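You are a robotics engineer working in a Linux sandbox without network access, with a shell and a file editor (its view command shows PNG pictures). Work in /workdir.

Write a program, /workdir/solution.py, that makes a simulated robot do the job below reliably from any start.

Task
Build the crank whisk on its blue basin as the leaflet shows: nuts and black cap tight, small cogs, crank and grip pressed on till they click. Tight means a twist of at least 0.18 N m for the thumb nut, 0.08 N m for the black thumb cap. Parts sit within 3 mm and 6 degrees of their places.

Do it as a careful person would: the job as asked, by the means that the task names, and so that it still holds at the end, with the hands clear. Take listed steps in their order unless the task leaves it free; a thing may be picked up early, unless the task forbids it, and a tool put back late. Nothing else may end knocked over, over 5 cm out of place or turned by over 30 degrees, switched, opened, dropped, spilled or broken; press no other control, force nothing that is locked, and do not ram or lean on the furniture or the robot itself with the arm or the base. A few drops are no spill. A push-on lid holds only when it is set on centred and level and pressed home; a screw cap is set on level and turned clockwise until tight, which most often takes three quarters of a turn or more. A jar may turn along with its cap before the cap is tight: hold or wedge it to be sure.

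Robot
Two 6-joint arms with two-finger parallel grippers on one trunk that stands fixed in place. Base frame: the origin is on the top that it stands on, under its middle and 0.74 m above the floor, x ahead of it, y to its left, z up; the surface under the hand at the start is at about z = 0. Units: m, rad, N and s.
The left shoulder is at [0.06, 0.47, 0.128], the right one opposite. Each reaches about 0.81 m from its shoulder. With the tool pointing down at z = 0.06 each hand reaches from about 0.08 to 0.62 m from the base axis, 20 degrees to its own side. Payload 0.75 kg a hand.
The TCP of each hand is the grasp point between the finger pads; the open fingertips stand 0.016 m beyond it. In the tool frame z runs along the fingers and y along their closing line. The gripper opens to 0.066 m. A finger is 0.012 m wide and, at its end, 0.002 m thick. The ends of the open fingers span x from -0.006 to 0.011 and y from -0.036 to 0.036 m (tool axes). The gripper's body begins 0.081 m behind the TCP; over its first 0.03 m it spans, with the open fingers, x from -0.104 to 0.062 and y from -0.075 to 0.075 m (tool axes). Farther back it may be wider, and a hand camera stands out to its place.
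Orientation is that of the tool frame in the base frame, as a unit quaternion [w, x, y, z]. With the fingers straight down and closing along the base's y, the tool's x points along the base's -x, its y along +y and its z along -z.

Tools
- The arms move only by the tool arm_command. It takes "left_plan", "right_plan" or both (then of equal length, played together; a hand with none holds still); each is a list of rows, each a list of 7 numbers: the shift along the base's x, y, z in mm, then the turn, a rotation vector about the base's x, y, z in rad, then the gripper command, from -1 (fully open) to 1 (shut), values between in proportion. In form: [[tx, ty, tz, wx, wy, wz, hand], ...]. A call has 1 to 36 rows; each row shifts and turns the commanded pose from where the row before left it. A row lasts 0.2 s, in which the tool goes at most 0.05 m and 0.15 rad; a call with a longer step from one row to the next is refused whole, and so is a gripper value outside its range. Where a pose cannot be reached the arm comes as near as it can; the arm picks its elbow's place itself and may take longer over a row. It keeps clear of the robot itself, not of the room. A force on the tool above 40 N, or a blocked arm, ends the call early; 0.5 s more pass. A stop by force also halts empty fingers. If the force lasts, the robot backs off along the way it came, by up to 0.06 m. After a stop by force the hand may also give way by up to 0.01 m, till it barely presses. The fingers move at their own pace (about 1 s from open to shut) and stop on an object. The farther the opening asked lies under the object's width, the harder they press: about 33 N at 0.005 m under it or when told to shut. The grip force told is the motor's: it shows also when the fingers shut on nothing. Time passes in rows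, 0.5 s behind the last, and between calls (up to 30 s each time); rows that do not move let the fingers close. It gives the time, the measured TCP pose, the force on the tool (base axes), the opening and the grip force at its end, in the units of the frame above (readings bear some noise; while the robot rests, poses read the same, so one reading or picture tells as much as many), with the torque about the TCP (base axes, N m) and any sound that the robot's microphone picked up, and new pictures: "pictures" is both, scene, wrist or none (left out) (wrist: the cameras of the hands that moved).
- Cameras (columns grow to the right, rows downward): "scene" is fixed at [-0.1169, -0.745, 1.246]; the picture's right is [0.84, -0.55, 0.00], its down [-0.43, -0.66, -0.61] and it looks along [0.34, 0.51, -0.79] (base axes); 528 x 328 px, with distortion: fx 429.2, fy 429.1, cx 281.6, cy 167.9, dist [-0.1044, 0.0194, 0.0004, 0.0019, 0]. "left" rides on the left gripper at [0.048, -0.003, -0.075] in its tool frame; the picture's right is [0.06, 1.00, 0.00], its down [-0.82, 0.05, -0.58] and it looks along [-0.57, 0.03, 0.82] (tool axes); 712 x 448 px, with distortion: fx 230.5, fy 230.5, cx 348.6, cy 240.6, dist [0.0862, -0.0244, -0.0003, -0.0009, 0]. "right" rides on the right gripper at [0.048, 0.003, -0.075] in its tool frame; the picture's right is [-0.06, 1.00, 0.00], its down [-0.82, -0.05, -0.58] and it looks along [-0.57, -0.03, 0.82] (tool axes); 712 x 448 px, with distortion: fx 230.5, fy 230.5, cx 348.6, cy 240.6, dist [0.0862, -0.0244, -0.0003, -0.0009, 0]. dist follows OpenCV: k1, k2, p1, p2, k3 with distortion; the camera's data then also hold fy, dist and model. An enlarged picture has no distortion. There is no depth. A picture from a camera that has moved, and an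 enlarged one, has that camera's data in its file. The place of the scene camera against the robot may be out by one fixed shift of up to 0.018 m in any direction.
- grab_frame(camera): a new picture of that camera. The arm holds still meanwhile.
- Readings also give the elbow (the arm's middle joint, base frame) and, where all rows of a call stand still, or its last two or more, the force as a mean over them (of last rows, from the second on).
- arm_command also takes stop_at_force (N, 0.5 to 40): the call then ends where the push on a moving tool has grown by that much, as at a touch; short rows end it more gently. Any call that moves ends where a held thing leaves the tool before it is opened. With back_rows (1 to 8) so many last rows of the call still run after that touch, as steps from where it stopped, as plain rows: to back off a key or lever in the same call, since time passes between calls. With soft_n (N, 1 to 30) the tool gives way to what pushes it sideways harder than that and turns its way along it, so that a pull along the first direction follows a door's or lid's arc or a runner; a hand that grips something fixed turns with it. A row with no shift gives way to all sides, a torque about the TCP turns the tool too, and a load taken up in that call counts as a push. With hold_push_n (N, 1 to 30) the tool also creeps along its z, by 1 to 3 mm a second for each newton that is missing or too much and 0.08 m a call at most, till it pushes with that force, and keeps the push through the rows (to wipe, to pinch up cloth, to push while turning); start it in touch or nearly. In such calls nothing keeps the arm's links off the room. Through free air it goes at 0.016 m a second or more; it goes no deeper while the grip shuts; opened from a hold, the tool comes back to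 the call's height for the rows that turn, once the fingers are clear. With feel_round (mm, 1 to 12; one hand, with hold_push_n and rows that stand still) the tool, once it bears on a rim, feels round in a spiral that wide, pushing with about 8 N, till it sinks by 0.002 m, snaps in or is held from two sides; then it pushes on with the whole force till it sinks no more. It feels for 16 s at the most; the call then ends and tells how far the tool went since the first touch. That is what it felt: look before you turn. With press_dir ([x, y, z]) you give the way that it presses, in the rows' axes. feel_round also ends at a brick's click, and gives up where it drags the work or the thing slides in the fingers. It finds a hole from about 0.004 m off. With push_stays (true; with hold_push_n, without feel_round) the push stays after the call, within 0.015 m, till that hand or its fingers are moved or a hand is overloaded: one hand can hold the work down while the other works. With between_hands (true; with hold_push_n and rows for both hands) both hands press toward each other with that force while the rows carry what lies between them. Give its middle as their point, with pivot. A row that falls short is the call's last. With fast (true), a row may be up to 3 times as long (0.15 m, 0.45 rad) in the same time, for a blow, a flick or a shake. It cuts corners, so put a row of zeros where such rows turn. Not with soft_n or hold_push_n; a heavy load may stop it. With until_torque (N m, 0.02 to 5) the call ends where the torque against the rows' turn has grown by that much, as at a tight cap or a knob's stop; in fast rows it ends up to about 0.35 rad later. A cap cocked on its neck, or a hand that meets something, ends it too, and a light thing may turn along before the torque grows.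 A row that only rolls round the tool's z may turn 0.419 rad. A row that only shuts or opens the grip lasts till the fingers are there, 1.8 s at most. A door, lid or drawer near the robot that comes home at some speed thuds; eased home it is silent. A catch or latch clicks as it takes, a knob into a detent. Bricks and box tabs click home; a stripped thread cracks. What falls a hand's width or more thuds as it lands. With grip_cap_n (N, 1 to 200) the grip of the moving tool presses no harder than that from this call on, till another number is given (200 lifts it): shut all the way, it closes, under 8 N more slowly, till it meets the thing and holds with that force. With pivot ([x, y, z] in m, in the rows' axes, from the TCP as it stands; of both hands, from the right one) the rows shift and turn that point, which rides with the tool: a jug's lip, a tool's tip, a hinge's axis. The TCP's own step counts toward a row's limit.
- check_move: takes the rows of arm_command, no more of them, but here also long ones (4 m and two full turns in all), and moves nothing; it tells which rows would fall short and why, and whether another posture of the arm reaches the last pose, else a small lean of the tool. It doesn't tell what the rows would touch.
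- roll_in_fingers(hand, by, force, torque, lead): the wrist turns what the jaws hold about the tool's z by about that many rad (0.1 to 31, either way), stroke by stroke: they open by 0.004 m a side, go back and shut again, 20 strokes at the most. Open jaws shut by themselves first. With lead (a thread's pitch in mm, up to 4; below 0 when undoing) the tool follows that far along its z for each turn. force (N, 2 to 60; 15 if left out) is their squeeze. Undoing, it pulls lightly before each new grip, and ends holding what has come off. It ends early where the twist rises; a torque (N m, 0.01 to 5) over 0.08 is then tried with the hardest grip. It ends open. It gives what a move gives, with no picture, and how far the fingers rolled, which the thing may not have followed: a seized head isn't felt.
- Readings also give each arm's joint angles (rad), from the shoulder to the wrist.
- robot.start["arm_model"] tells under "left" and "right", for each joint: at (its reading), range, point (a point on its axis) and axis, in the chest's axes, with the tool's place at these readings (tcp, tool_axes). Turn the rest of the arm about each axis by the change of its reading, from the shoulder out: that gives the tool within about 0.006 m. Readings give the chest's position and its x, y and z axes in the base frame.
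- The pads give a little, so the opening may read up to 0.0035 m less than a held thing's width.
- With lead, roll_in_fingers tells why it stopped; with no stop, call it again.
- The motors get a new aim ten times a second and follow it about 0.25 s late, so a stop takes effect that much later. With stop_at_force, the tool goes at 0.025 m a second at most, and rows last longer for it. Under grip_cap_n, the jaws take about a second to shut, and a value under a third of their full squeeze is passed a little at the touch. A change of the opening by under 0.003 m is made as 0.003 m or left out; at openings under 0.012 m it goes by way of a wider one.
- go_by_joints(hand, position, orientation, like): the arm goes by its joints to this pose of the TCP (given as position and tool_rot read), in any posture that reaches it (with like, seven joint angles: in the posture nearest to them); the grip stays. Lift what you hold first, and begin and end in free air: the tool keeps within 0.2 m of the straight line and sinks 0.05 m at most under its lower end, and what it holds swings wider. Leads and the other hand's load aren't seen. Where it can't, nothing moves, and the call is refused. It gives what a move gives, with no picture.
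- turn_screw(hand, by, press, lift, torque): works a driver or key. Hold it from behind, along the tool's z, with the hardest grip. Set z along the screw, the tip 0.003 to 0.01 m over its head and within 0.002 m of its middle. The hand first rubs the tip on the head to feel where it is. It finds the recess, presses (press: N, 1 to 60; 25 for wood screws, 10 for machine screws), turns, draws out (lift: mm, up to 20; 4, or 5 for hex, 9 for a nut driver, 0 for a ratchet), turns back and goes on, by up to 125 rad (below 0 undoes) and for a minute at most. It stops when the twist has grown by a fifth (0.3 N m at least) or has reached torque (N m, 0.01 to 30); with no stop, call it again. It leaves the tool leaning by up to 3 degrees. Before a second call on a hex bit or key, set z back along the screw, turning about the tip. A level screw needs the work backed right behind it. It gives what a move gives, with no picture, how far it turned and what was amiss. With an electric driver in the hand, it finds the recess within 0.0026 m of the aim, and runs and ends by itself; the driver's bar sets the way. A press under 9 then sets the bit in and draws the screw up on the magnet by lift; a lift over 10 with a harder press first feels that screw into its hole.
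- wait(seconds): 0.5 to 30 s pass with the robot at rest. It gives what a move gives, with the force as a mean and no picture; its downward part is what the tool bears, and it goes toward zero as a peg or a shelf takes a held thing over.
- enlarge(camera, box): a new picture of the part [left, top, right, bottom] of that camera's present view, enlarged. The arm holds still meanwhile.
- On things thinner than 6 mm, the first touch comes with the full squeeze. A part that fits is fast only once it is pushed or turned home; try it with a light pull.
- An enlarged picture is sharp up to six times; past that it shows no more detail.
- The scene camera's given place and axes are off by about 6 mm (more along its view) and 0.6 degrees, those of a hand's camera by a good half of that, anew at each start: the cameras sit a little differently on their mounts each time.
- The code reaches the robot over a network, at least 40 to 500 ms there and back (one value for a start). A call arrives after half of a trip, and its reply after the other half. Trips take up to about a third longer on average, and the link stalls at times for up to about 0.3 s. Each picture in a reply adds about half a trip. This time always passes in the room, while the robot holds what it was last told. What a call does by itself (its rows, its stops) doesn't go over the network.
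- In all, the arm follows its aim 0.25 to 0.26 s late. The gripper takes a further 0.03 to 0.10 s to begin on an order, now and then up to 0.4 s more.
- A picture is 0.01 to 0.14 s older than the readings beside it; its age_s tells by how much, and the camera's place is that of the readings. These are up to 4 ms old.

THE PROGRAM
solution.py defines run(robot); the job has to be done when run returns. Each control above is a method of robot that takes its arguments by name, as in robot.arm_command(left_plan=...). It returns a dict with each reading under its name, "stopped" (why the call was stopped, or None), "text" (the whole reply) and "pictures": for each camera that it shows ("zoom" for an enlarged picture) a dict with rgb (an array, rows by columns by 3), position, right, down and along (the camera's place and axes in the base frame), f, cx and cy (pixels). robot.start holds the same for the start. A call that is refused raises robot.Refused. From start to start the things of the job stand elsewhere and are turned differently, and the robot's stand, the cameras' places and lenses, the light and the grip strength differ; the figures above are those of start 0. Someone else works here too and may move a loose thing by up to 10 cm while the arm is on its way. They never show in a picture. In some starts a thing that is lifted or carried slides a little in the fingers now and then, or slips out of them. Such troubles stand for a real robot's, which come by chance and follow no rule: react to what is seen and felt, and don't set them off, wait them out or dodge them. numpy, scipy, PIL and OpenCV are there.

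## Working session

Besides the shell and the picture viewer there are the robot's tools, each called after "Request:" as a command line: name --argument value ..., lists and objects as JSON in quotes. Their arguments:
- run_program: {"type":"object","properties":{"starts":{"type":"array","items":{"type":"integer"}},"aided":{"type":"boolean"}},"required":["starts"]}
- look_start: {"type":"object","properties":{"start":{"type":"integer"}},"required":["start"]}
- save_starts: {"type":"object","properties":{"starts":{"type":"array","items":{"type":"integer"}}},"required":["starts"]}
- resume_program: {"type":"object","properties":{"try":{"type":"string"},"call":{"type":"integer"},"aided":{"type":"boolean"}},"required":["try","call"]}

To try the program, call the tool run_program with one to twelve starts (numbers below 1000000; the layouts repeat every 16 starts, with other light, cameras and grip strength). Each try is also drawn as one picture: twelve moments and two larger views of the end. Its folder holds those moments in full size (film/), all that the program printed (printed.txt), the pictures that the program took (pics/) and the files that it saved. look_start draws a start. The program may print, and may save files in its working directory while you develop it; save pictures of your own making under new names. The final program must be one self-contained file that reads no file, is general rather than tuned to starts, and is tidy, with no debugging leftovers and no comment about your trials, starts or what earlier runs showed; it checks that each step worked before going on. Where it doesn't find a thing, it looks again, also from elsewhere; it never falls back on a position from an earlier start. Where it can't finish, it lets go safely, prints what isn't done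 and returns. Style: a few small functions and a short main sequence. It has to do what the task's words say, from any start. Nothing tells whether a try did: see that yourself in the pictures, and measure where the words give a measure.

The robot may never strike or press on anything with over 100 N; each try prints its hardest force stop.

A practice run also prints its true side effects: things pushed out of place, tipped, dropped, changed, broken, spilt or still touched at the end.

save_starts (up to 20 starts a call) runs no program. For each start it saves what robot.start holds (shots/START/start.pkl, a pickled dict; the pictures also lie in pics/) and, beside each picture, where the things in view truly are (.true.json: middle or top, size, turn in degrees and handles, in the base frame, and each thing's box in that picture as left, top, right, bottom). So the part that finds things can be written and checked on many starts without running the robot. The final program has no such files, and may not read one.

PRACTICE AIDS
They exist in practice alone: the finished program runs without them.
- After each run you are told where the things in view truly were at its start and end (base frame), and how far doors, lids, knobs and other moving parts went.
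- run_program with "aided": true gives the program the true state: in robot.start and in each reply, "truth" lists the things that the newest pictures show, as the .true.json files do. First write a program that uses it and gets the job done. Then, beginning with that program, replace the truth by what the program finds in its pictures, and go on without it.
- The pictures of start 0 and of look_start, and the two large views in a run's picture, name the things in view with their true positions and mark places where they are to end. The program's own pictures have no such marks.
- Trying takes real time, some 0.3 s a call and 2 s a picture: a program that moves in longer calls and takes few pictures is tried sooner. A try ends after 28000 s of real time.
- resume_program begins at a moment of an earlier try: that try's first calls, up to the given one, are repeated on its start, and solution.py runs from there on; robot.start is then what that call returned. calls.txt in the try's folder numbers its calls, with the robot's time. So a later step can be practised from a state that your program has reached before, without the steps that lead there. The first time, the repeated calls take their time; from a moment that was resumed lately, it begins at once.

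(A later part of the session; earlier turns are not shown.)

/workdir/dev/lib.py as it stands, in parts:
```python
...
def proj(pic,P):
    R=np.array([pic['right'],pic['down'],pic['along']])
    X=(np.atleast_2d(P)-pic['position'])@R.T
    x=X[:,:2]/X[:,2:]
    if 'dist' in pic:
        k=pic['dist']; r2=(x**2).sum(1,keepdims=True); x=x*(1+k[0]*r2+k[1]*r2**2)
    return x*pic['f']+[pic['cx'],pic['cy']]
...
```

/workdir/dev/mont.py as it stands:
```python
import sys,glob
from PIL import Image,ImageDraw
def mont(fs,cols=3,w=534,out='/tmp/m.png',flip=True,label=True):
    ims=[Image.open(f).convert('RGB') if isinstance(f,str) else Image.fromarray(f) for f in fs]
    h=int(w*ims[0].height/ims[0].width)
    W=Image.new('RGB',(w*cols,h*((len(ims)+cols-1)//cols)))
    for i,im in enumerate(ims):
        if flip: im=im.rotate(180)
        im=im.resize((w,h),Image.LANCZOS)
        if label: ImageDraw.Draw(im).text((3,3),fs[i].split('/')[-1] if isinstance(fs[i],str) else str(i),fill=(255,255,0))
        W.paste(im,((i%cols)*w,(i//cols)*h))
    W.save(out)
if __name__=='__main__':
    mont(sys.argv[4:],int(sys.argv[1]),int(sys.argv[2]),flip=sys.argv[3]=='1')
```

```bash
cd /workdir; cat > dev/core.py <<'EOF'
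"""Lengths are in mm."""
import cv2
import numpy as np
from scipy.spatial.transform import Rotation

X, Y, Z = np.eye(3)
cv2.setNumThreads(1)

# ---------------------------------------------------------------- poses

def unit(v):
    return v / np.maximum(np.linalg.norm(v, axis=-1, keepdims=True), 1e-12)

def turn(rotvec):
    return Rotation.from_rotvec(rotvec).as_matrix()

def pose(p=(0, 0, 0), R=np.eye(3)):
    T = np.eye(4)
    T[:3, :3], T[:3, 3] = R, p
    return T

def inv(T):
    return pose(-T[:3, :3].T @ T[:3, 3], T[:3, :3].T)

def apply(T, P):
    return np.asarray(P) @ T[:3, :3].T + T[:3, 3]

def nudge(T, step):
    """T shifted by step[:3] and turned about its own origin by step[3:]."""
    return pose(T[:3, 3] + step[:3], turn(step[3:]) @ T[:3, :3])

def gap(A, B):
    """The step that nudges B to A."""
    return np.r_[A[:3, 3] - B[:3, 3], Rotation.from_matrix(A[:3, :3] @ B[:3, :3].T).as_rotvec()]

# ---------------------------------------------------------------- shapes

def ring(r, z, x=0, y=0, n=32):
    a = np.arange(n) * 2 * np.pi / n
    return np.c_[x + r * np.cos(a), y + r * np.sin(a), np.full(n, z)]

def lathe(*profile, x=0, y=0, n=32):
    """Rings of a turned body; the profile (r, z) runs out, up and in."""
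    return np.array([ring(r, z, x, y, n) for r, z in profile])

def prism(corners, z0, z1):
    edge = np.array(corners, float)
    middle = np.tile(edge.mean(0), (len(edge), 1))
    return np.array([np.c_[c, np.full(len(c), z)] for c, z in ((middle, z0), (edge, z0), (edge, z1), (middle, z1))])

def box(x0, x1, y0, y1, z0, z1):
    return prism([(x0, y0), (x1, y0), (x1, y1), (x0, y1)], z0, z1)

class Shape:
    """Bodies given as stacks of rings; keeps their faces and points along their edges."""
    def __init__(self, *bodies, spacing=1.5):
        quads, edges = [], []
        for g in bodies:
            nxt = np.roll(g, -1, 1)
            q = np.stack([g[:-1], nxt[:-1], nxt[1:], g[1:]], 2)
            n = unit(np.cross(q[:, :, 2] - q[:, :, 0], q[:, :, 3] - q[:, :, 1]))
            quads.append(np.concatenate([q, n[:, :, None]], 2).reshape(-1, 5, 3))
            rim = np.stack([g, nxt, np.r_[n[:1], n], np.r_[n, n[-1:]]], 2)
            side = np.stack([g[:-1], g[1:], np.roll(n, 1, 1), n], 2)
            open_end = np.zeros(rim.shape[:2], bool)
            open_end[[0, -1]] = True
            for e, sharp in ((rim, open_end), (side, False)):
                sharp = sharp | ((e[:, :, 2] * e[:, :, 3]).sum(-1) < .8)
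                edges.append(np.c_[e.reshape(-1, 12), sharp.ravel()])
        quads, edges = np.concatenate(quads), np.concatenate(edges)
        self.faces, self.normals = quads[:, :4], quads[:, 4]
        run = edges[:, 3:6] - edges[:, :3]
        ends = np.cumsum(np.linalg.norm(run, axis=1))
        marks = np.arange(spacing / 2, ends[-1], spacing)
        k = np.searchsorted(ends, marks)
        self.along = unit(run[k])
        self.points = edges[k, 3:6] - self.along * (ends[k] - marks)[:, None]
        self.n1, self.n2, self.sharp = edges[k, 6:9], edges[k, 9:12], edges[k, 12] > 0
        self.edge_of = k

    def hides(self, eye, P, margin=.7):
        """Which of the points P the shape hides from the eye."""
        Q = self.faces - eye
        height = (self.normals * Q[:, 0]).sum(1)
        front = height < 0
        Q, rays = Q[front], P - eye
        walls = np.cross(Q, np.roll(Q, -1, 1))
        inside = np.ones((len(P), len(Q)), bool)
        for k in range(4):
            inside &= rays @ walls[:, k].T <= 1e-6
        short = rays * (1 - margin / np.linalg.norm(rays, axis=1, keepdims=True))
        return (inside & (short @ self.normals[front].T < height[front])).any(1)

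    def outline(self, eye):
        """Indices of the points that lie on a contour or a crease that faces the eye."""
        to_eye = eye - self.points
        a, b = (to_eye * self.n1).sum(1) > 0, (to_eye * self.n2).sum(1) > 0
        return np.flatnonzero((a != b) | (self.sharp & a))

# ---------------------------------------------------------------- pictures

class View:
    """A picture without distortion, and the pose of its camera."""
    def __init__(self, rgb, f, centre, T, screens=()):
        self.rgb, self.f, self.centre, self.T, self.screens = rgb, f, np.array(centre), T, list(screens)
        log = np.log(rgb.astype(np.float32) + 12)
        mix = np.float32([[.33, .34, .33], [1, -1, 0], [.4, .4, -.8]])
        self.levels = [cv2.transform(log, mix)]
        for _ in range(4):
            self.levels.append(cv2.pyrDown(self.levels[-1]))

    def pixels(self, P):
        C = apply(inv(self.T), P)
        return C[..., :2] / np.maximum(C[..., 2:], 1) * self.f + self.centre

    def inside(self, uv, margin=3):
        return ((uv > margin) & (uv < np.array(self.rgb.shape[1::-1]) - margin)).all(-1)

    def edges(self, shape, T, most=400):
        """Points and directions of the edges of the shape at T that show in this picture."""
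        eye = apply(inv(T), self.T[:3, 3])
        k = shape.outline(eye)
        k = k[self.inside(self.pixels(apply(T, shape.points[k])))]
        k = k[::len(k) // (2 * most) + 1]
        k = k[~shape.hides(eye, shape.points[k])]
        for other, at in self.screens:
            k = k[~other.hides(apply(inv(at), self.T[:3, 3]), apply(inv(at) @ T, shape.points[k]))]
        self.last_k = k
        return apply(T, shape.points[k]), shape.along[k] @ T[:3, :3].T

    def profile(self, P, D, level, reach):
        """Where edges lie across the model's edges, and how these offsets follow a shift of P.

        Gives offsets (pixels of that level), their strengths and the gradient of the offset."""
        uv, scale = self.pixels(P), 2 ** level
        along = unit(self.pixels(P + .1 * D) - uv)
        across = along[:, ::-1] * [1, -1]
        steps = np.arange(-reach - 2, reach + 3)
        line = uv[:, None] / scale + steps[:, None] * across[:, None]
        colour = sum(cv2.remap(self.levels[level], np.float32(line + t * along[:, None]), None,
                               cv2.INTER_LINEAR, borderMode=cv2.BORDER_REPLICATE) for t in (-3, -1.5, 0, 1.5, 3)) / 5
        g = np.linalg.norm(colour[:, 2:] - colour[:, :-2], axis=2)
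        before, here, after = g[:, :-2], g[:, 1:-1], g[:, 2:]
        peak = (here > before) & (here >= after)
        offsets = steps[2:-2] + peak * .5 * (after - before) / np.maximum(2 * here - before - after, 1e-6)
        strength = peak * here ** 2 / (here ** 2 + .08 ** 2)
        shift = np.stack([((self.pixels(P + .01 * e) - uv) * across).sum(1) for e in np.eye(3)], 1) * 100 / scale
        return offsets, strength, shift

def fit(shape, T, views, reach, prior=None, rounds=2):
    """Pose of the shape near T whose edges lie on those in the views.

    reach: how far off (mm) the edges may be at first. prior(T): residuals that the pose has to keep small.
    Gives the pose, the share of the edges found, and the information matrix of the pose."""
    scale = [v.f / np.linalg.norm(T[:3, 3] - v.T[:3, 3]) for v in views]
    top = max(0, min(4, int(np.ceil(np.log2(reach * max(scale) / 7)))))
    score, H = 0, np.zeros((6, 6))
    for level in [*range(top, 0, -1), *[0] * rounds]:
        rows = []
        for v, s in zip(views, scale):
            P, D = v.edges(shape, T)
            if len(P):
                offsets, strength, shift = v.profile(P, D, max(0, level - int(np.log2(max(scale) / s))), 7)
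                rows.append((offsets, strength, np.c_[shift, np.cross(P - T[:3, 3], shift)]))
        if not rows:
            return T, 0, H
        offsets, strength, J = map(np.concatenate, zip(*rows))
        r0, Jp = np.zeros(0), np.zeros((0, 6))
        if prior:
            r0 = prior(T)
            Jp = np.stack([(prior(nudge(T, e * 1e-4)) - r0) * 1e4 for e in np.eye(6)], 1)
        step = np.zeros(6)
        for width in (4, 3, 2.2, 1.6, 1.2, 1) if level == top else (2.5, 1.8, 1.3, 1, 1):
            for _ in range(2):
                w = strength * np.exp(-.5 * ((offsets - (J @ step)[:, None]) / width) ** 2)
                total = w.sum(1)
                target, trust = (w * offsets).sum(1) / (total + 1e-9), total / (total + .25) / 12
                H = J.T @ (J * trust[:, None])
                damp = np.diag([1e-3] * 3 + [3] * 3)
                step = np.linalg.solve(H + Jp.T @ Jp + damp, J.T @ (trust * target) - Jp.T @ r0)
        T, score = nudge(T, step), w.max(1).mean()
    return T, score, H
EOF
cat > dev/vis.py <<'EOF'
import pickle,sys
from core import *
from PIL import Image
from mont import mont
np.set_printoptions(precision=2,suppress=True,linewidth=200)
def qR(q): return Rotation.from_quat([q[1],q[2],q[3],q[0]]).as_matrix()
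def mkview(p):
    rgb=p['rgb']
    if rgb.ndim<3: rgb=cv2.imdecode(rgb,1)
    R=np.array([p['right'],p['down'],p['along']]).T; u,_,vt=np.linalg.svd(R)
    T=pose(np.array(p['position'])*1000,u@vt)
    if 'dist' in p:
        K=np.array([[p['f'],0,p['cx']],[0,p['fy'],p['cy']],[0,0,1]])
        rgb=cv2.undistort(rgb,K,np.array(p['dist']))
    return View(rgb,p['f'],(p['cx']-.5,p['cy']-.5) if 0 else (p['cx'],p['cy']),T)
def draw(v,items,up=1,crop=None):
    im=cv2.resize(v.rgb,None,fx=up,fy=up,interpolation=cv2.INTER_CUBIC)
    for it,c in zip(items,[(0,255,0),(255,0,255),(0,255,255),(255,255,0)]*9):
        P,D=v.edges(it[0],it[1],most=3000)
        for u in (v.pixels(P)+.5)*up-.5:
            im[int(round(u[1])),int(round(u[0]))]=c
    return im
EOF
cat > /tmp/a.py <<'EOF'
import sys; sys.path.insert(0,'/workdir/dev')
from vis import *
d=pickle.load(open('runs/008_start11/cal.pkl','rb'))['out']
ims=[cv2.imdecode(o['pic']['rgb'],1) for o in d if o['tag']=='pose']
mont(ims[0:80:7],4,400)
ims=[cv2.imdecode(o['pic']['rgb'],1) for o in d if o['tag'][:6]=='finger'][:10]
mont([ims[i] for i in (0,1,4,5,8,9)],2,712,'/tmp/m2.png',flip=False)
EOF
python3 /tmp/a.py
```

```text
(no output)
```

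View /tmp/m.png

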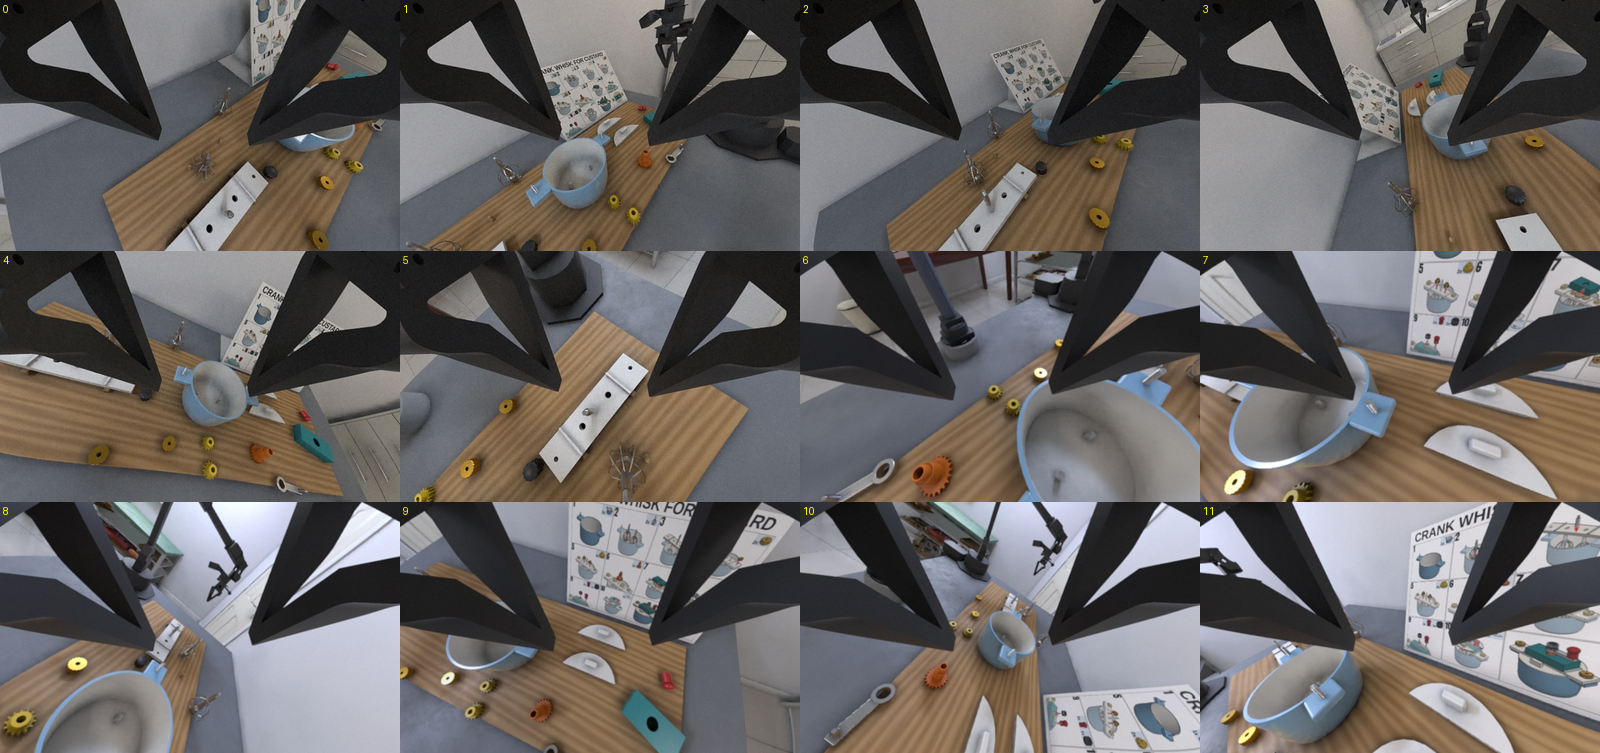

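View /tmp/m2.png

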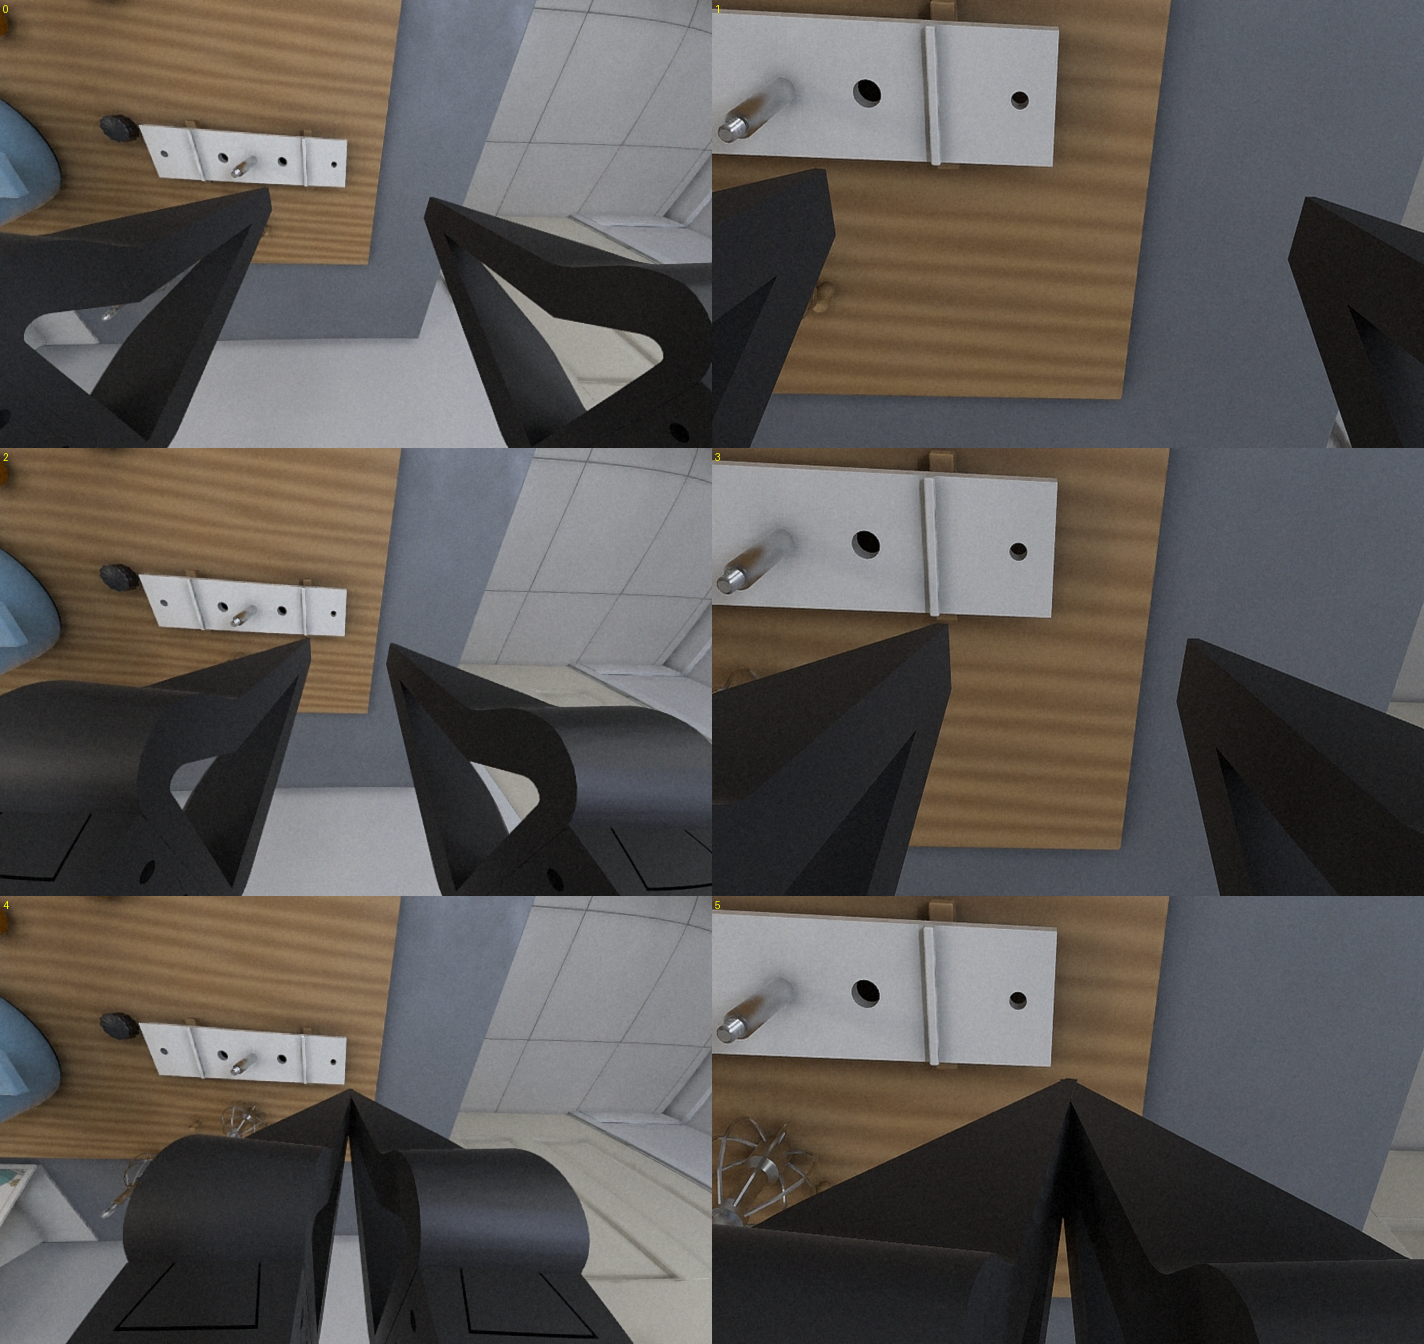

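```bash
cd /workdir; python3 - <<'EOF'
s=open('dev/core.py').read()
s=s.replace("        self.edge_of = k\n","        self.edge_of, self.raw, self.frac = k, edges, 1 - (ends[k] - marks) / np.linalg.norm(run[k], axis=1)  # DEV\n")
s=s.replace("        self.last_k = k\n","        self.last_k = k  # DEV\n")
open('dev/core.py','w').write(s)
EOF
cat > dev/bundle.py <<'EOF'
from vis import *
def bundle(make,par,groups,levels=(2,1,0,0),fixed=(),psig=3.,verbose=True,reach=7):
    """groups: list of dict(T, views=[(view, args)], prior=fn or None); make(par,*args)->Shape"""
    names=[k for k in par if k not in fixed]; p0=dict(par); n=len(names)
    for level in levels:
        cache={}
        def shapes(args):
            if args not in cache:
                S=make(par,*args); dS=[]
                for k in names:
                    R=make(dict(par,**{k:par[k]+.01}),*args).raw[S.edge_of]
                    dS.append((R[:,:3]+(R[:,3:6]-R[:,:3])*S.frac[:,None]-S.points)*100)
                cache[args]=S,np.array(dS)
            return cache[args]
        data=[]
        for g in groups:
            rows=[]
            for v,args in g['views']:
                S,dS=shapes(args); P,D=v.edges(S,g['T'],most=800)
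                if len(P)<3: continue
                off,st,sh=v.profile(P,D,level,reach)
                Js=np.einsum('kij,ij->ik',dS[:,v.last_k],sh@g['T'][:3,:3])
                rows.append((off,st,np.c_[sh,np.cross(P-g['T'][:3,3],sh),Js]))
            if not rows: data.append(None); continue
            r0,Jp=np.zeros(0),np.zeros((0,6))
            if g.get('prior'):
                r0=g['prior'](g['T']); Jp=np.stack([(g['prior'](nudge(g['T'],e*1e-4))-r0)*1e4 for e in np.eye(6)],1)
            data.append([*map(np.concatenate,zip(*rows)),r0,Jp,np.zeros(6)])
        ds=np.zeros(n)
        for width in (4,3,2.5,2,1.5,1.5,1.2,1.2,1,1,1) if level else (2.5,2,1.5,1.5,1.2,1.2,1,1,1):
            A=np.eye(n)/psig**2; b=np.array([p0[k]-par[k] for k in names])/psig**2; back=[]
            for g,d in zip(groups,data):
                if d is None: continue
                off,st,J,r0,Jp,step=d
                w=st*np.exp(-.5*((off-(J@np.r_[step,ds])[:,None])/width)**2); tot=w.sum(1)
                tg,tr=(w*off).sum(1)/(tot+1e-9),tot/(tot+.25)/12
                H=J.T@(J*tr[:,None]); gg=J.T@(tr*tg); g['H']=H[:6,:6].copy(); g['score']=w.max(1).mean()
                H[:6,:6]+=Jp.T@Jp+np.diag([1e-3]*3+[3]*3); gg[:6]-=Jp.T@r0
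                Hi=np.linalg.inv(H[:6,:6]); A+=H[6:,6:]-H[6:,:6]@Hi@H[:6,6:]; b+=gg[6:]-H[6:,:6]@Hi@gg[:6]
                back.append((d,Hi,gg[:6],H[:6,6:]))
            ds=np.linalg.solve(A,b)
            for d,Hi,gg,B in back: d[5]=Hi@(gg-B@ds)
        for g,d in zip(groups,data):
            if d is not None: g['T']=nudge(g['T'],d[5])
        par=dict(par,**{k:par[k]+x for k,x in zip(names,ds)})
    sd=np.sqrt(np.diag(np.linalg.inv(A)))
    if verbose: print(' '.join(f'{k}={par[k]:.2f}({s:.2f})' for k,s in zip(names,sd)),'| score',np.array([g.get('score',0) for g in groups])[:16])
    return par
EOF
cat > /tmp/a.py <<'EOF'
import sys; sys.path.insert(0,'/workdir/dev')
from bundle import *
def mk(p,w):
    b=[]
    for s in (1,-1):
        rings=[]
        for x0,x1,y0,y1,z in ((p['bx0'],p['bx1'],p['by0'],p['by1'],-30),(p['tx0'],p['tx1'],p['ty0'],p['ty1'],p['tz'])):
            y0+=w/2*p['k'];y1+=w/2*p['k']
            r=np.array([(x0,y0,z),(x1,y0,z),(x1,y1,z),(x0,y1,z)])
            if s<0: r=(r*[1,-1,1])[::-1]
            rings.append(r)
        rings.append(np.tile(rings[-1].mean(0),(4,1)))
        b.append(np.array(rings))
    S=Shape(*b,spacing=.7)
    keep=S.points[:,2]>-12
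    for a in 'points along n1 n2 sharp edge_of frac'.split(): setattr(S,a,getattr(S,a)[keep])
    return S
par=dict(bx0=-12,bx1=14,by0=2,by1=25,tx0=-6,tx1=6,ty0=0,ty1=2,tz=16,k=1)
G=[]
for st in (11,27,2):
    d=pickle.load(open(f'runs/008_start{st}/cal.pkl','rb'))['out']
    for side in ('left','right'):
        o=[o for o in d if o['tag']=='fingerz' and o['side']==side]
        T=pose(np.array(o[0][side+'_position'])*1000,qR(o[0][side+'_tool_rot']))
        vs=[]
        for x in o[:4]:
            v=mkview(x['pic']); v.T=inv(pose(np.array(x[side+'_position'])*1000,qR(x[side+'_tool_rot'])))@v.T
            vs.append((v,(x[side+'_width']*1000,)))
        print([x[side+'_width'] for x in o])
        G.append(dict(T=np.eye(4),views=vs,prior=lambda T:gap(T,np.eye(4))/np.r_[[2]*3,[.004]*3]))
ims=[draw(v,[(mk(par,*a),G[0]['T'])]) for v,a in G[0]['views'][::2]]
par=bundle(mk,par,G,levels=(3,3,2,1,1,0,0),fixed=('k',),psig=10)
for g in G: print(gap(g['T'],np.eye(4))*[1,1,1,57,57,57])
ims+=[draw(v,[(mk(par,*a),G[0]['T'])]) for v,a in G[0]['views'][::2]]
mont(ims,2,712,flip=False)
EOF
python3 /tmp/a.py
```

```text
[0.066, 0.0501, 0.033, 0.0159, 0.0]
[0.066, 0.0501, 0.033, 0.0171, 0.0]
[0.0659, 0.05, 0.0329, 0.0159, 0.0]
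[0.0659, 0.05, 0.0329, 0.017, 0.0]
[0.0659, 0.0499, 0.0331, 0.016, 0.0]
[0.0659, 0.0499, 0.0331, 0.0172, 0.0]
bx0=-13.46(0.89) bx1=-13.44(0.89) by0=3.89(0.13) by1=89.53(1.45) tx0=5.60(0.81) tx1=5.59(0.81) ty0=-1.31(0.06) ty1=8.02(0.15) tz=24.24(0.85) | score [0.49 0.43 0.39 0.48 0.48 0.47]
[-1.21 -0.74  3.1   0.32  0.06  0.21]
[ 2.87  1.82 -2.2   0.09 -0.04 -0.1 ]
[-1.41 -3.64  1.82  0.18 -0.04  0.16]
[ 4.53  1.03 -2.2   0.05 -0.01  0.08]
[-2.47 -3.42 -0.06  0.14 -0.02 -0.11]
[-3.01  0.42  4.15  0.07  0.07 -0.12]
```

View /tmp/m.png

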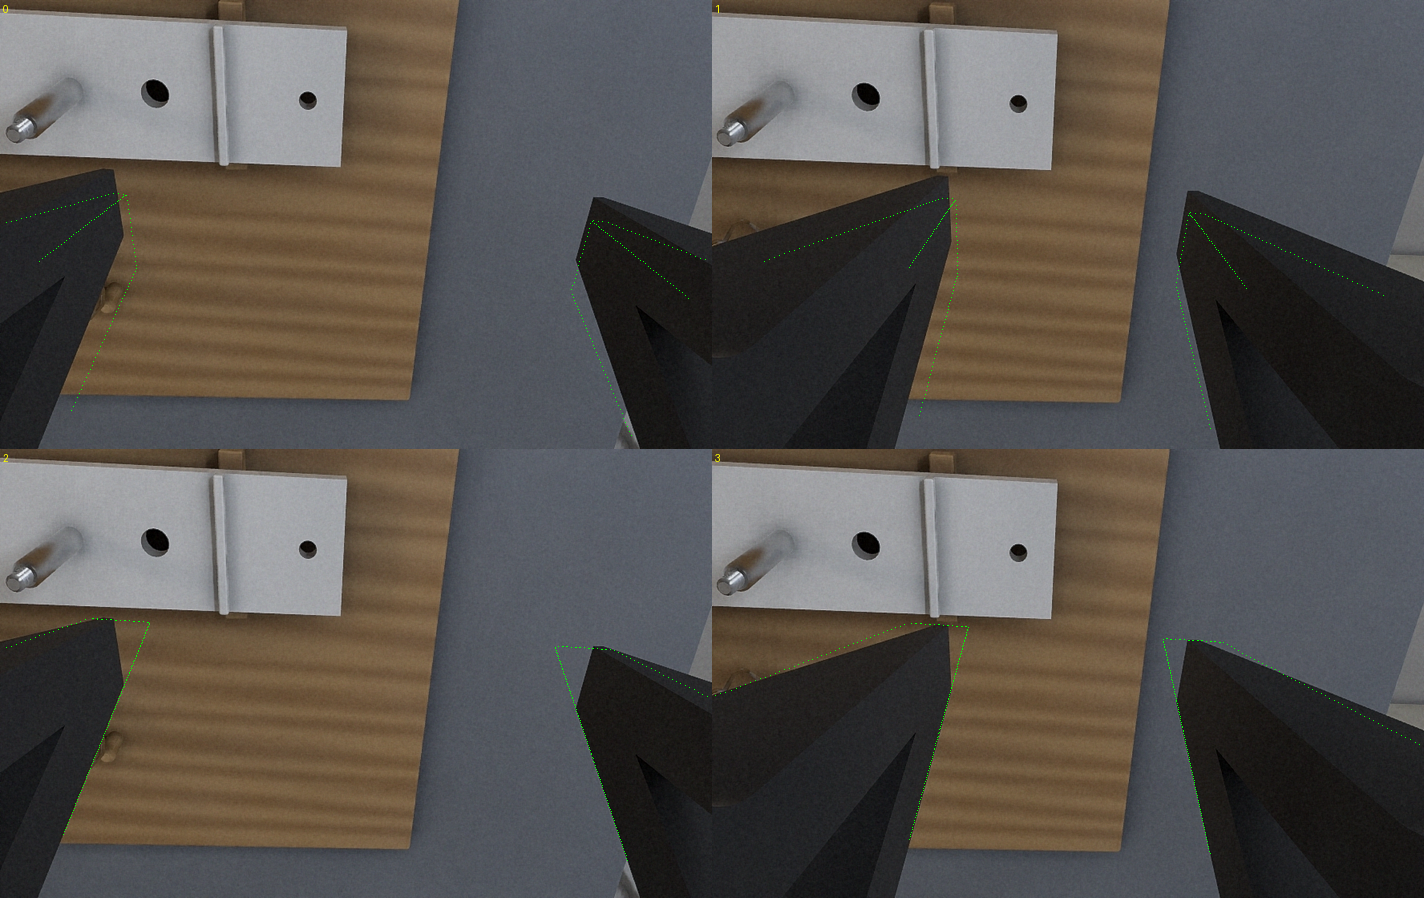

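```bash
cd /workdir; python3 - <<'EOF'
s=open('/tmp/a.py').read()
s=s.replace("par=bundle(mk,par,G,levels=(3,3,2,1,1,0,0),fixed=('k',),psig=10)","""par.update(bx1=20,by1=28,by0=1)
par=bundle(mk,par,G,levels=(3,2,2),fixed=('k','tx0','tx1','tz','ty0','ty1'),psig=1)
par=bundle(mk,par,G,levels=(2,1,1,0,0),fixed=('k',),psig=1)
par=bundle(mk,par,G,levels=(1,0,0),fixed=('k',),psig=3)""")
open('/tmp/a.py','w').write(s)
EOF
python3 /tmp/a.py | tail -9
```

```text
bx0=-16.15(0.59) bx1=15.39(0.26) by0=3.87(0.24) by1=21.86(0.61) | score [0.77 0.71 0.77 0.71 0.76 0.74]
bx0=-17.64(0.52) bx1=16.36(0.45) by0=4.15(0.12) by1=20.94(0.38) tx0=-2.30(0.44) tx1=7.76(0.44) ty0=-0.11(0.03) ty1=1.37(0.11) tz=13.62(0.60) | score [0.64 0.68 0.62 0.7  0.74 0.74]
bx0=-14.93(0.83) bx1=18.62(0.74) by0=4.11(0.15) by1=20.45(0.48) tx0=0.33(0.72) tx1=10.34(0.72) ty0=-0.15(0.04) ty1=1.37(0.12) tz=12.28(0.79) | score [0.63 0.68 0.62 0.7  0.75 0.74]
[-0.32 -0.8   2.3   0.29  0.2   0.05]
[ 3.66  1.86 -3.7   0.17 -0.14 -0.07]
[-0.44 -3.75  1.58 -0.08 -0.09  0.05]
[ 5.23  1.07 -4.27  0.06 -0.02  0.13]
[-1.5  -3.49 -0.24  0.02  0.03 -0.21]
[-2.1   0.47  3.42  0.21  0.02 -0.1 ]
```

View /tmp/m.png

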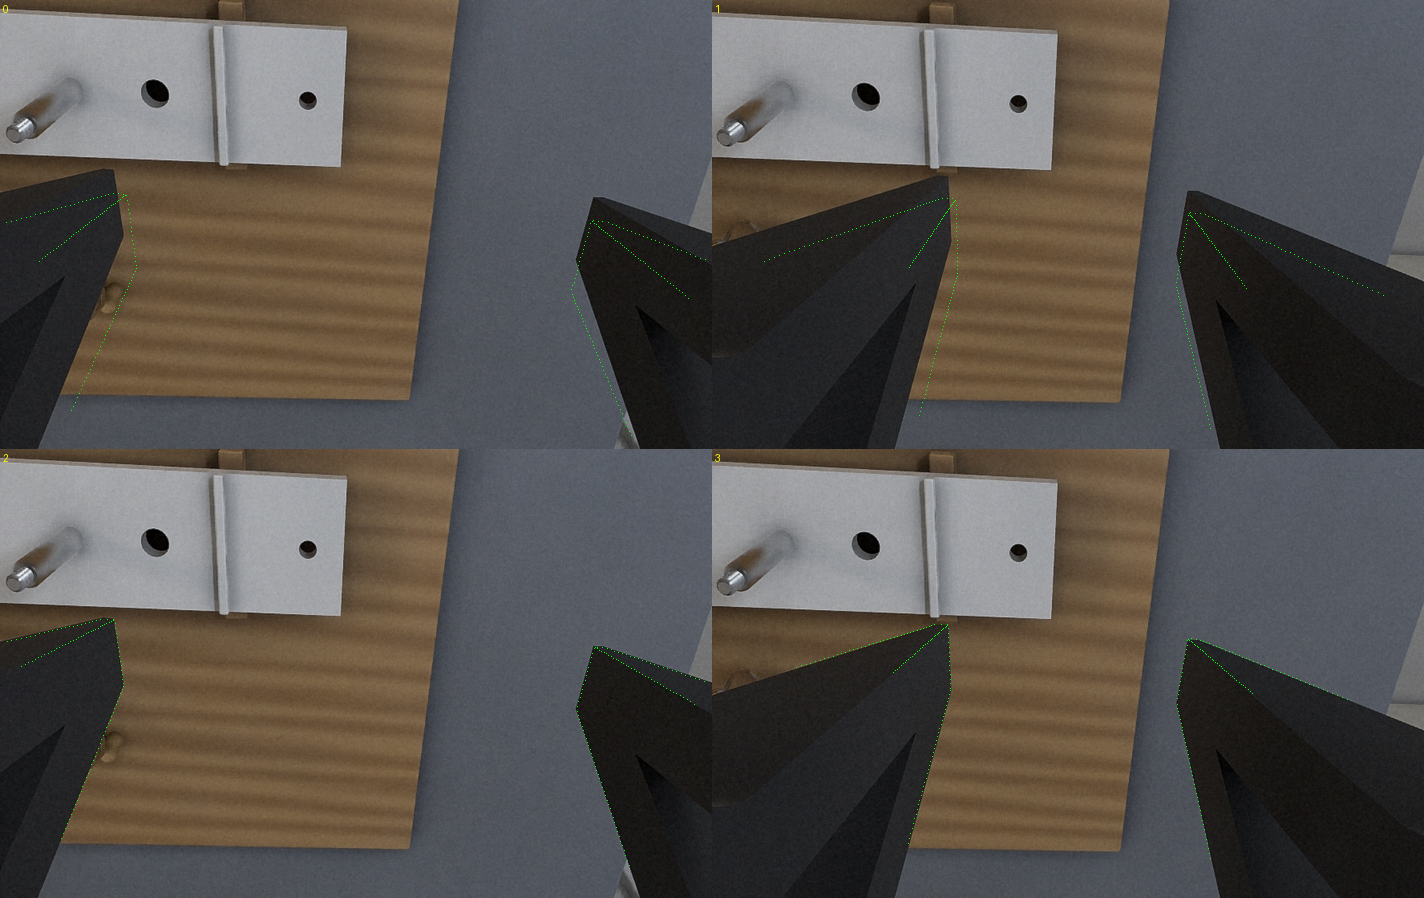

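```bash
cd /workdir; cat > dev/geo.py <<'EOF'
from bundle import *
import functools
@functools.lru_cache(99)
def fingers(w,dx=0,dz=0):
    b=[]
    for s in (1,-1):
        rings=[]
        for x0,x1,y0,y1,z in ((-32,33,8,60,-72),(-17,24,4,45,-42),(-15.5,19.5,4,23,-30),(-1,11,-.7,2.2,13.3)):
            r=np.array([(x0,y0+w/2,z),(x1,y0+w/2,z),(x1,y1+w/2,z),(x0,y1+w/2,z)])
            rings.append((r*[1,-1,1])[::-1] if s<0 else r)
        rings.append(np.tile(rings[-1].mean(0),(4,1)))
        b.append(np.array(rings))
    return Shape(*b)
def mkbasin(p):
    H=p['H']
    b=[lathe((0,0),(p['rf'],0),(p['rf'],p['zf']),(p['rb'],p['zf']+.3),(p['rm'],25),(p['R'],H),(p['Ri'],H),(p['rfl']+3,25),(p['rfl'],p['zfl']),(0,p['zfl']),n=64)]
    for s in (1,-1):
        x0,x1=sorted((s*74,s*p['ex']))
        b+=[box(x0,x1,-p['ey'],p['ey'],p['ez0'],p['ez1']),
            lathe((p['sr'],p['ez1']),(p['sr'],p['sz']-3),(1.5,p['sz']),(0,p['sz']),x=s*p['sx'],n=16),
            lathe((p['pr'],p['zfl']),(p['pr'],p['pz']-3),(p['pr']-1.3,p['pz']),(0,p['pz']),x=s*p['px'],n=16)]
    return b
BASIN=dict(H=96,rf=66,zf=4,rb=66,rm=70,R=78,Ri=75,rfl=62,zfl=6,ex=113,ey=20,ez0=86,ez1=96,sr=3,sz=120,sx=96,pr=3.5,pz=26,px=31)
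def loadcal(st,tags=('pose','small')):
    d=pickle.load(open(f'/workdir/runs/008_start{st}/cal.pkl','rb'))
    return [o for o in d['out'] if o['tag'] in tags],d['start']
def toolT(o,side): return pose(np.array(o[side+'_position'])*1000,qR(o[side+'_tool_rot']))
MOUNT={(11,'left'):[-.3,-.8,2.3],(11,'right'):[3.7,1.9,-3.7],(27,'left'):[-.4,-3.7,1.6],(27,'right'):[5.2,1.1,-4.3],(2,'left'):[-1.5,-3.5,-.2],(2,'right'):[-2.1,.5,3.4]}
def calview(o,st):
    v=mkview(o['pic']); v.screens=[(fingers(66),toolT(o,o['side'])@pose(MOUNT[st,o['side']]))]; return v
EOF
cat > /tmp/a.py <<'EOF'
import sys; sys.path.insert(0,'/workdir/dev')
from geo import *
import time
d,s=loadcal(11,('pose',))
S=Shape(*mkbasin(BASIN),box(-460,460,-165,165,-12,0),spacing=2)
T0=pose([345,0,12],turn(-Z*np.pi/2))
ims=[]
for i in (7,28,42,49):
    v=calview(d[i],11); t=time.time()
    T,sc,H=fit(S,T0,[v],40); print(time.time()-t,sc,gap(T,T0)*[1,1,1,57,57,57])
    ims.append(draw(v,[(S,T),(S,T0)][:1]))
mont(ims,2,712)
EOF
python3 /tmp/a.py | tail -9
```

```text
0.025030851364135742 0.5862744608968401 [-16.9  -29.62   4.06  -3.49   0.86  -0.64]
0.03127646446228027 0.668058190973901 [ -6.63 -25.    15.32  -4.04   0.02   0.74]
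0.030344247817993164 0.4559127153928132 [-1.34 12.14  6.56  2.06  0.3   3.1 ]
0.02745366096496582 0.40138630564149197 [-11.58  -2.21  11.02  -2.07  -0.69  -0.16]
```

View /tmp/m.png

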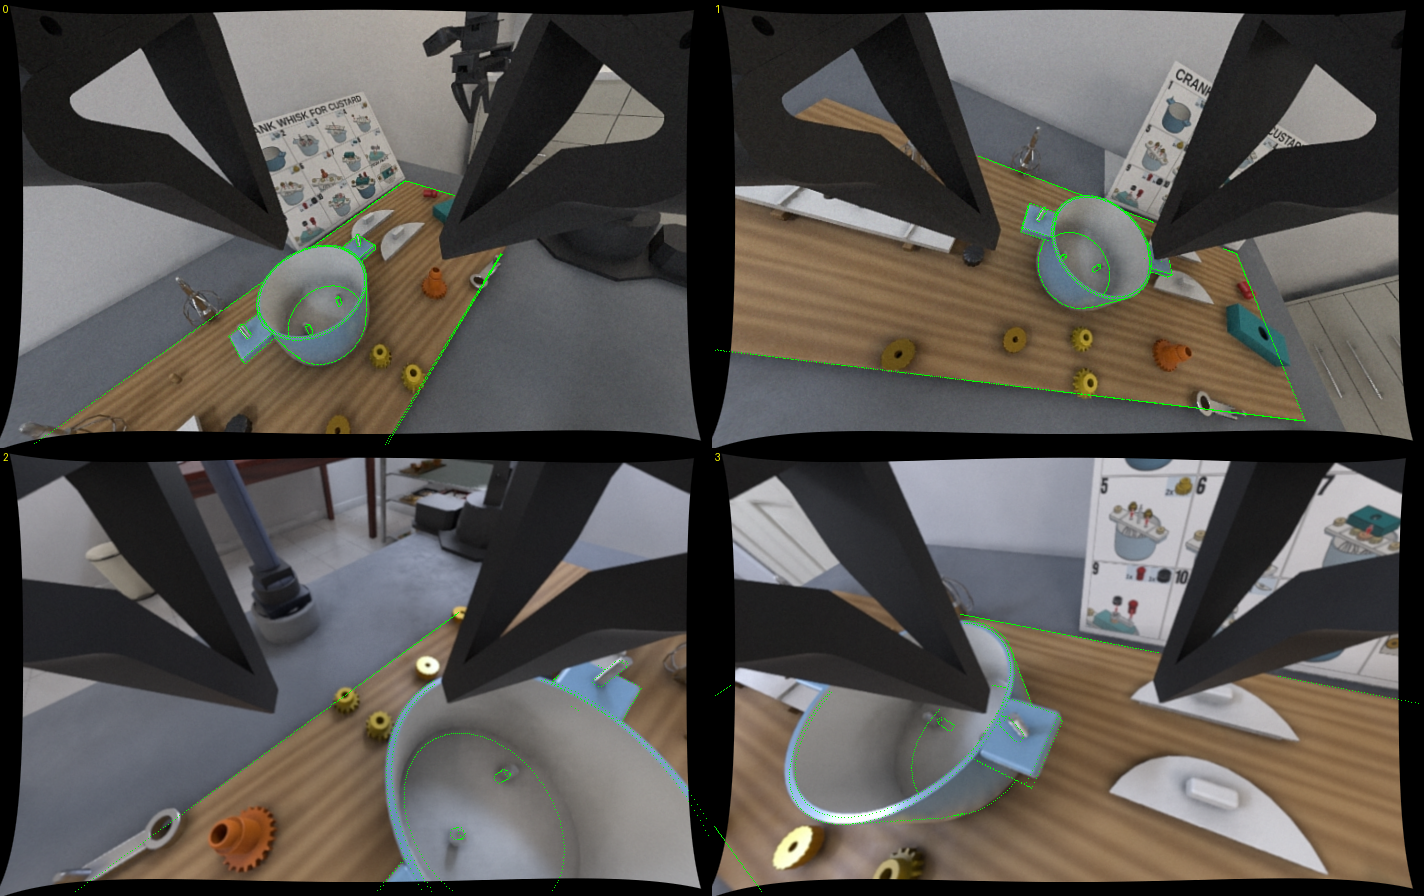

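```bash
cd /workdir; python3 - <<'EOF'
s=open('dev/vis.py').read()
s=s.replace("""        rgb=cv2.undistort(rgb,K,np.array(p['dist']))
""","""        N=K*[[1.1,1,1],[1,1.1,1],[1,1,1]]; p=dict(p,f=N[0,0])
        rgb=cv2.undistort(rgb,K,np.array(p['dist']),None,N)
""")
open('dev/vis.py','w').write(s)
EOF
cat > /tmp/a.py <<'EOF'
import sys; sys.path.insert(0,'/workdir/dev')
from geo import *
mk=lambda p:Shape(*mkbasin(p),box(-p['bx'],p['bx'],-p['by'],p['by'],-12,0),spacing=1.5)
par=dict(BASIN,bx=460,by=165); S=mk(par)
G=[]
rng=np.random.default_rng(0)
for st in (11,27):
  d,s=loadcal(st,('pose',))
  T0=pose([345,0,12],turn(-Z*np.pi/2))
  for o in d[::2]:
    v=calview(o,st)
    T,sc,H=fit(S,T0,[v],40)
    if sc>.42: G.append(dict(T=T,views=[(v,())]))
print(len(G))
Z_=[]
for run,c in (('007_start0',[345,0,12]),('007_start14',[344,-4,12])):
  for t,lean,pic,z,r in pickle.load(open(f'runs/{run}/geo.pkl','rb')):
    if 'basin' in t['name']:
        v=mkview(z); v.screens=[(fingers(66),toolT(r,'left'))]; w=mkview(pic); w.screens=v.screens
        T,sc,H=fit(S,pose(c,turn(-Z*np.pi/2)),[w],40)
        T,sc,H=fit(S,T,[v],4)
        G.insert(0,dict(T=T,views=[(v,()),(w,())]))
par=bundle(mk,par,G,levels=(1,1,1,0,0,0),fixed=('R','ex','sz'),psig=3)
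S=mk(par)
mont([draw(g['views'][0][0],[(S,g['T'])]) for g in G[:4]],2,712)
pickle.dump(par,open('dev/basin.pkl','wb'))
EOF
time python3 /tmp/a.py | tail -9
```

```text
73
H=96.17(0.20) rf=65.64(0.32) zf=6.59(0.50) rb=71.21(0.22) rm=74.36(0.12) Ri=73.49(0.05) rfl=67.83(0.12) zfl=2.84(0.30) ey=19.99(0.06) ez0=85.76(0.26) ez1=94.66(0.22) sr=-0.00(0.08) sx=99.21(0.14) pr=4.03(0.12) pz=13.20(0.62) px=34.64(0.18) bx=460.27(0.55) by=165.12(0.13) | score [0.59 0.45 0.61 0.61 0.87 0.71 0.72 0.71 0.73 0.73 0.73 0.72 0.74 0.78 0.71 0.75]
real	0m10.579s
user	0m18.887s
sys	0m0.718s
```

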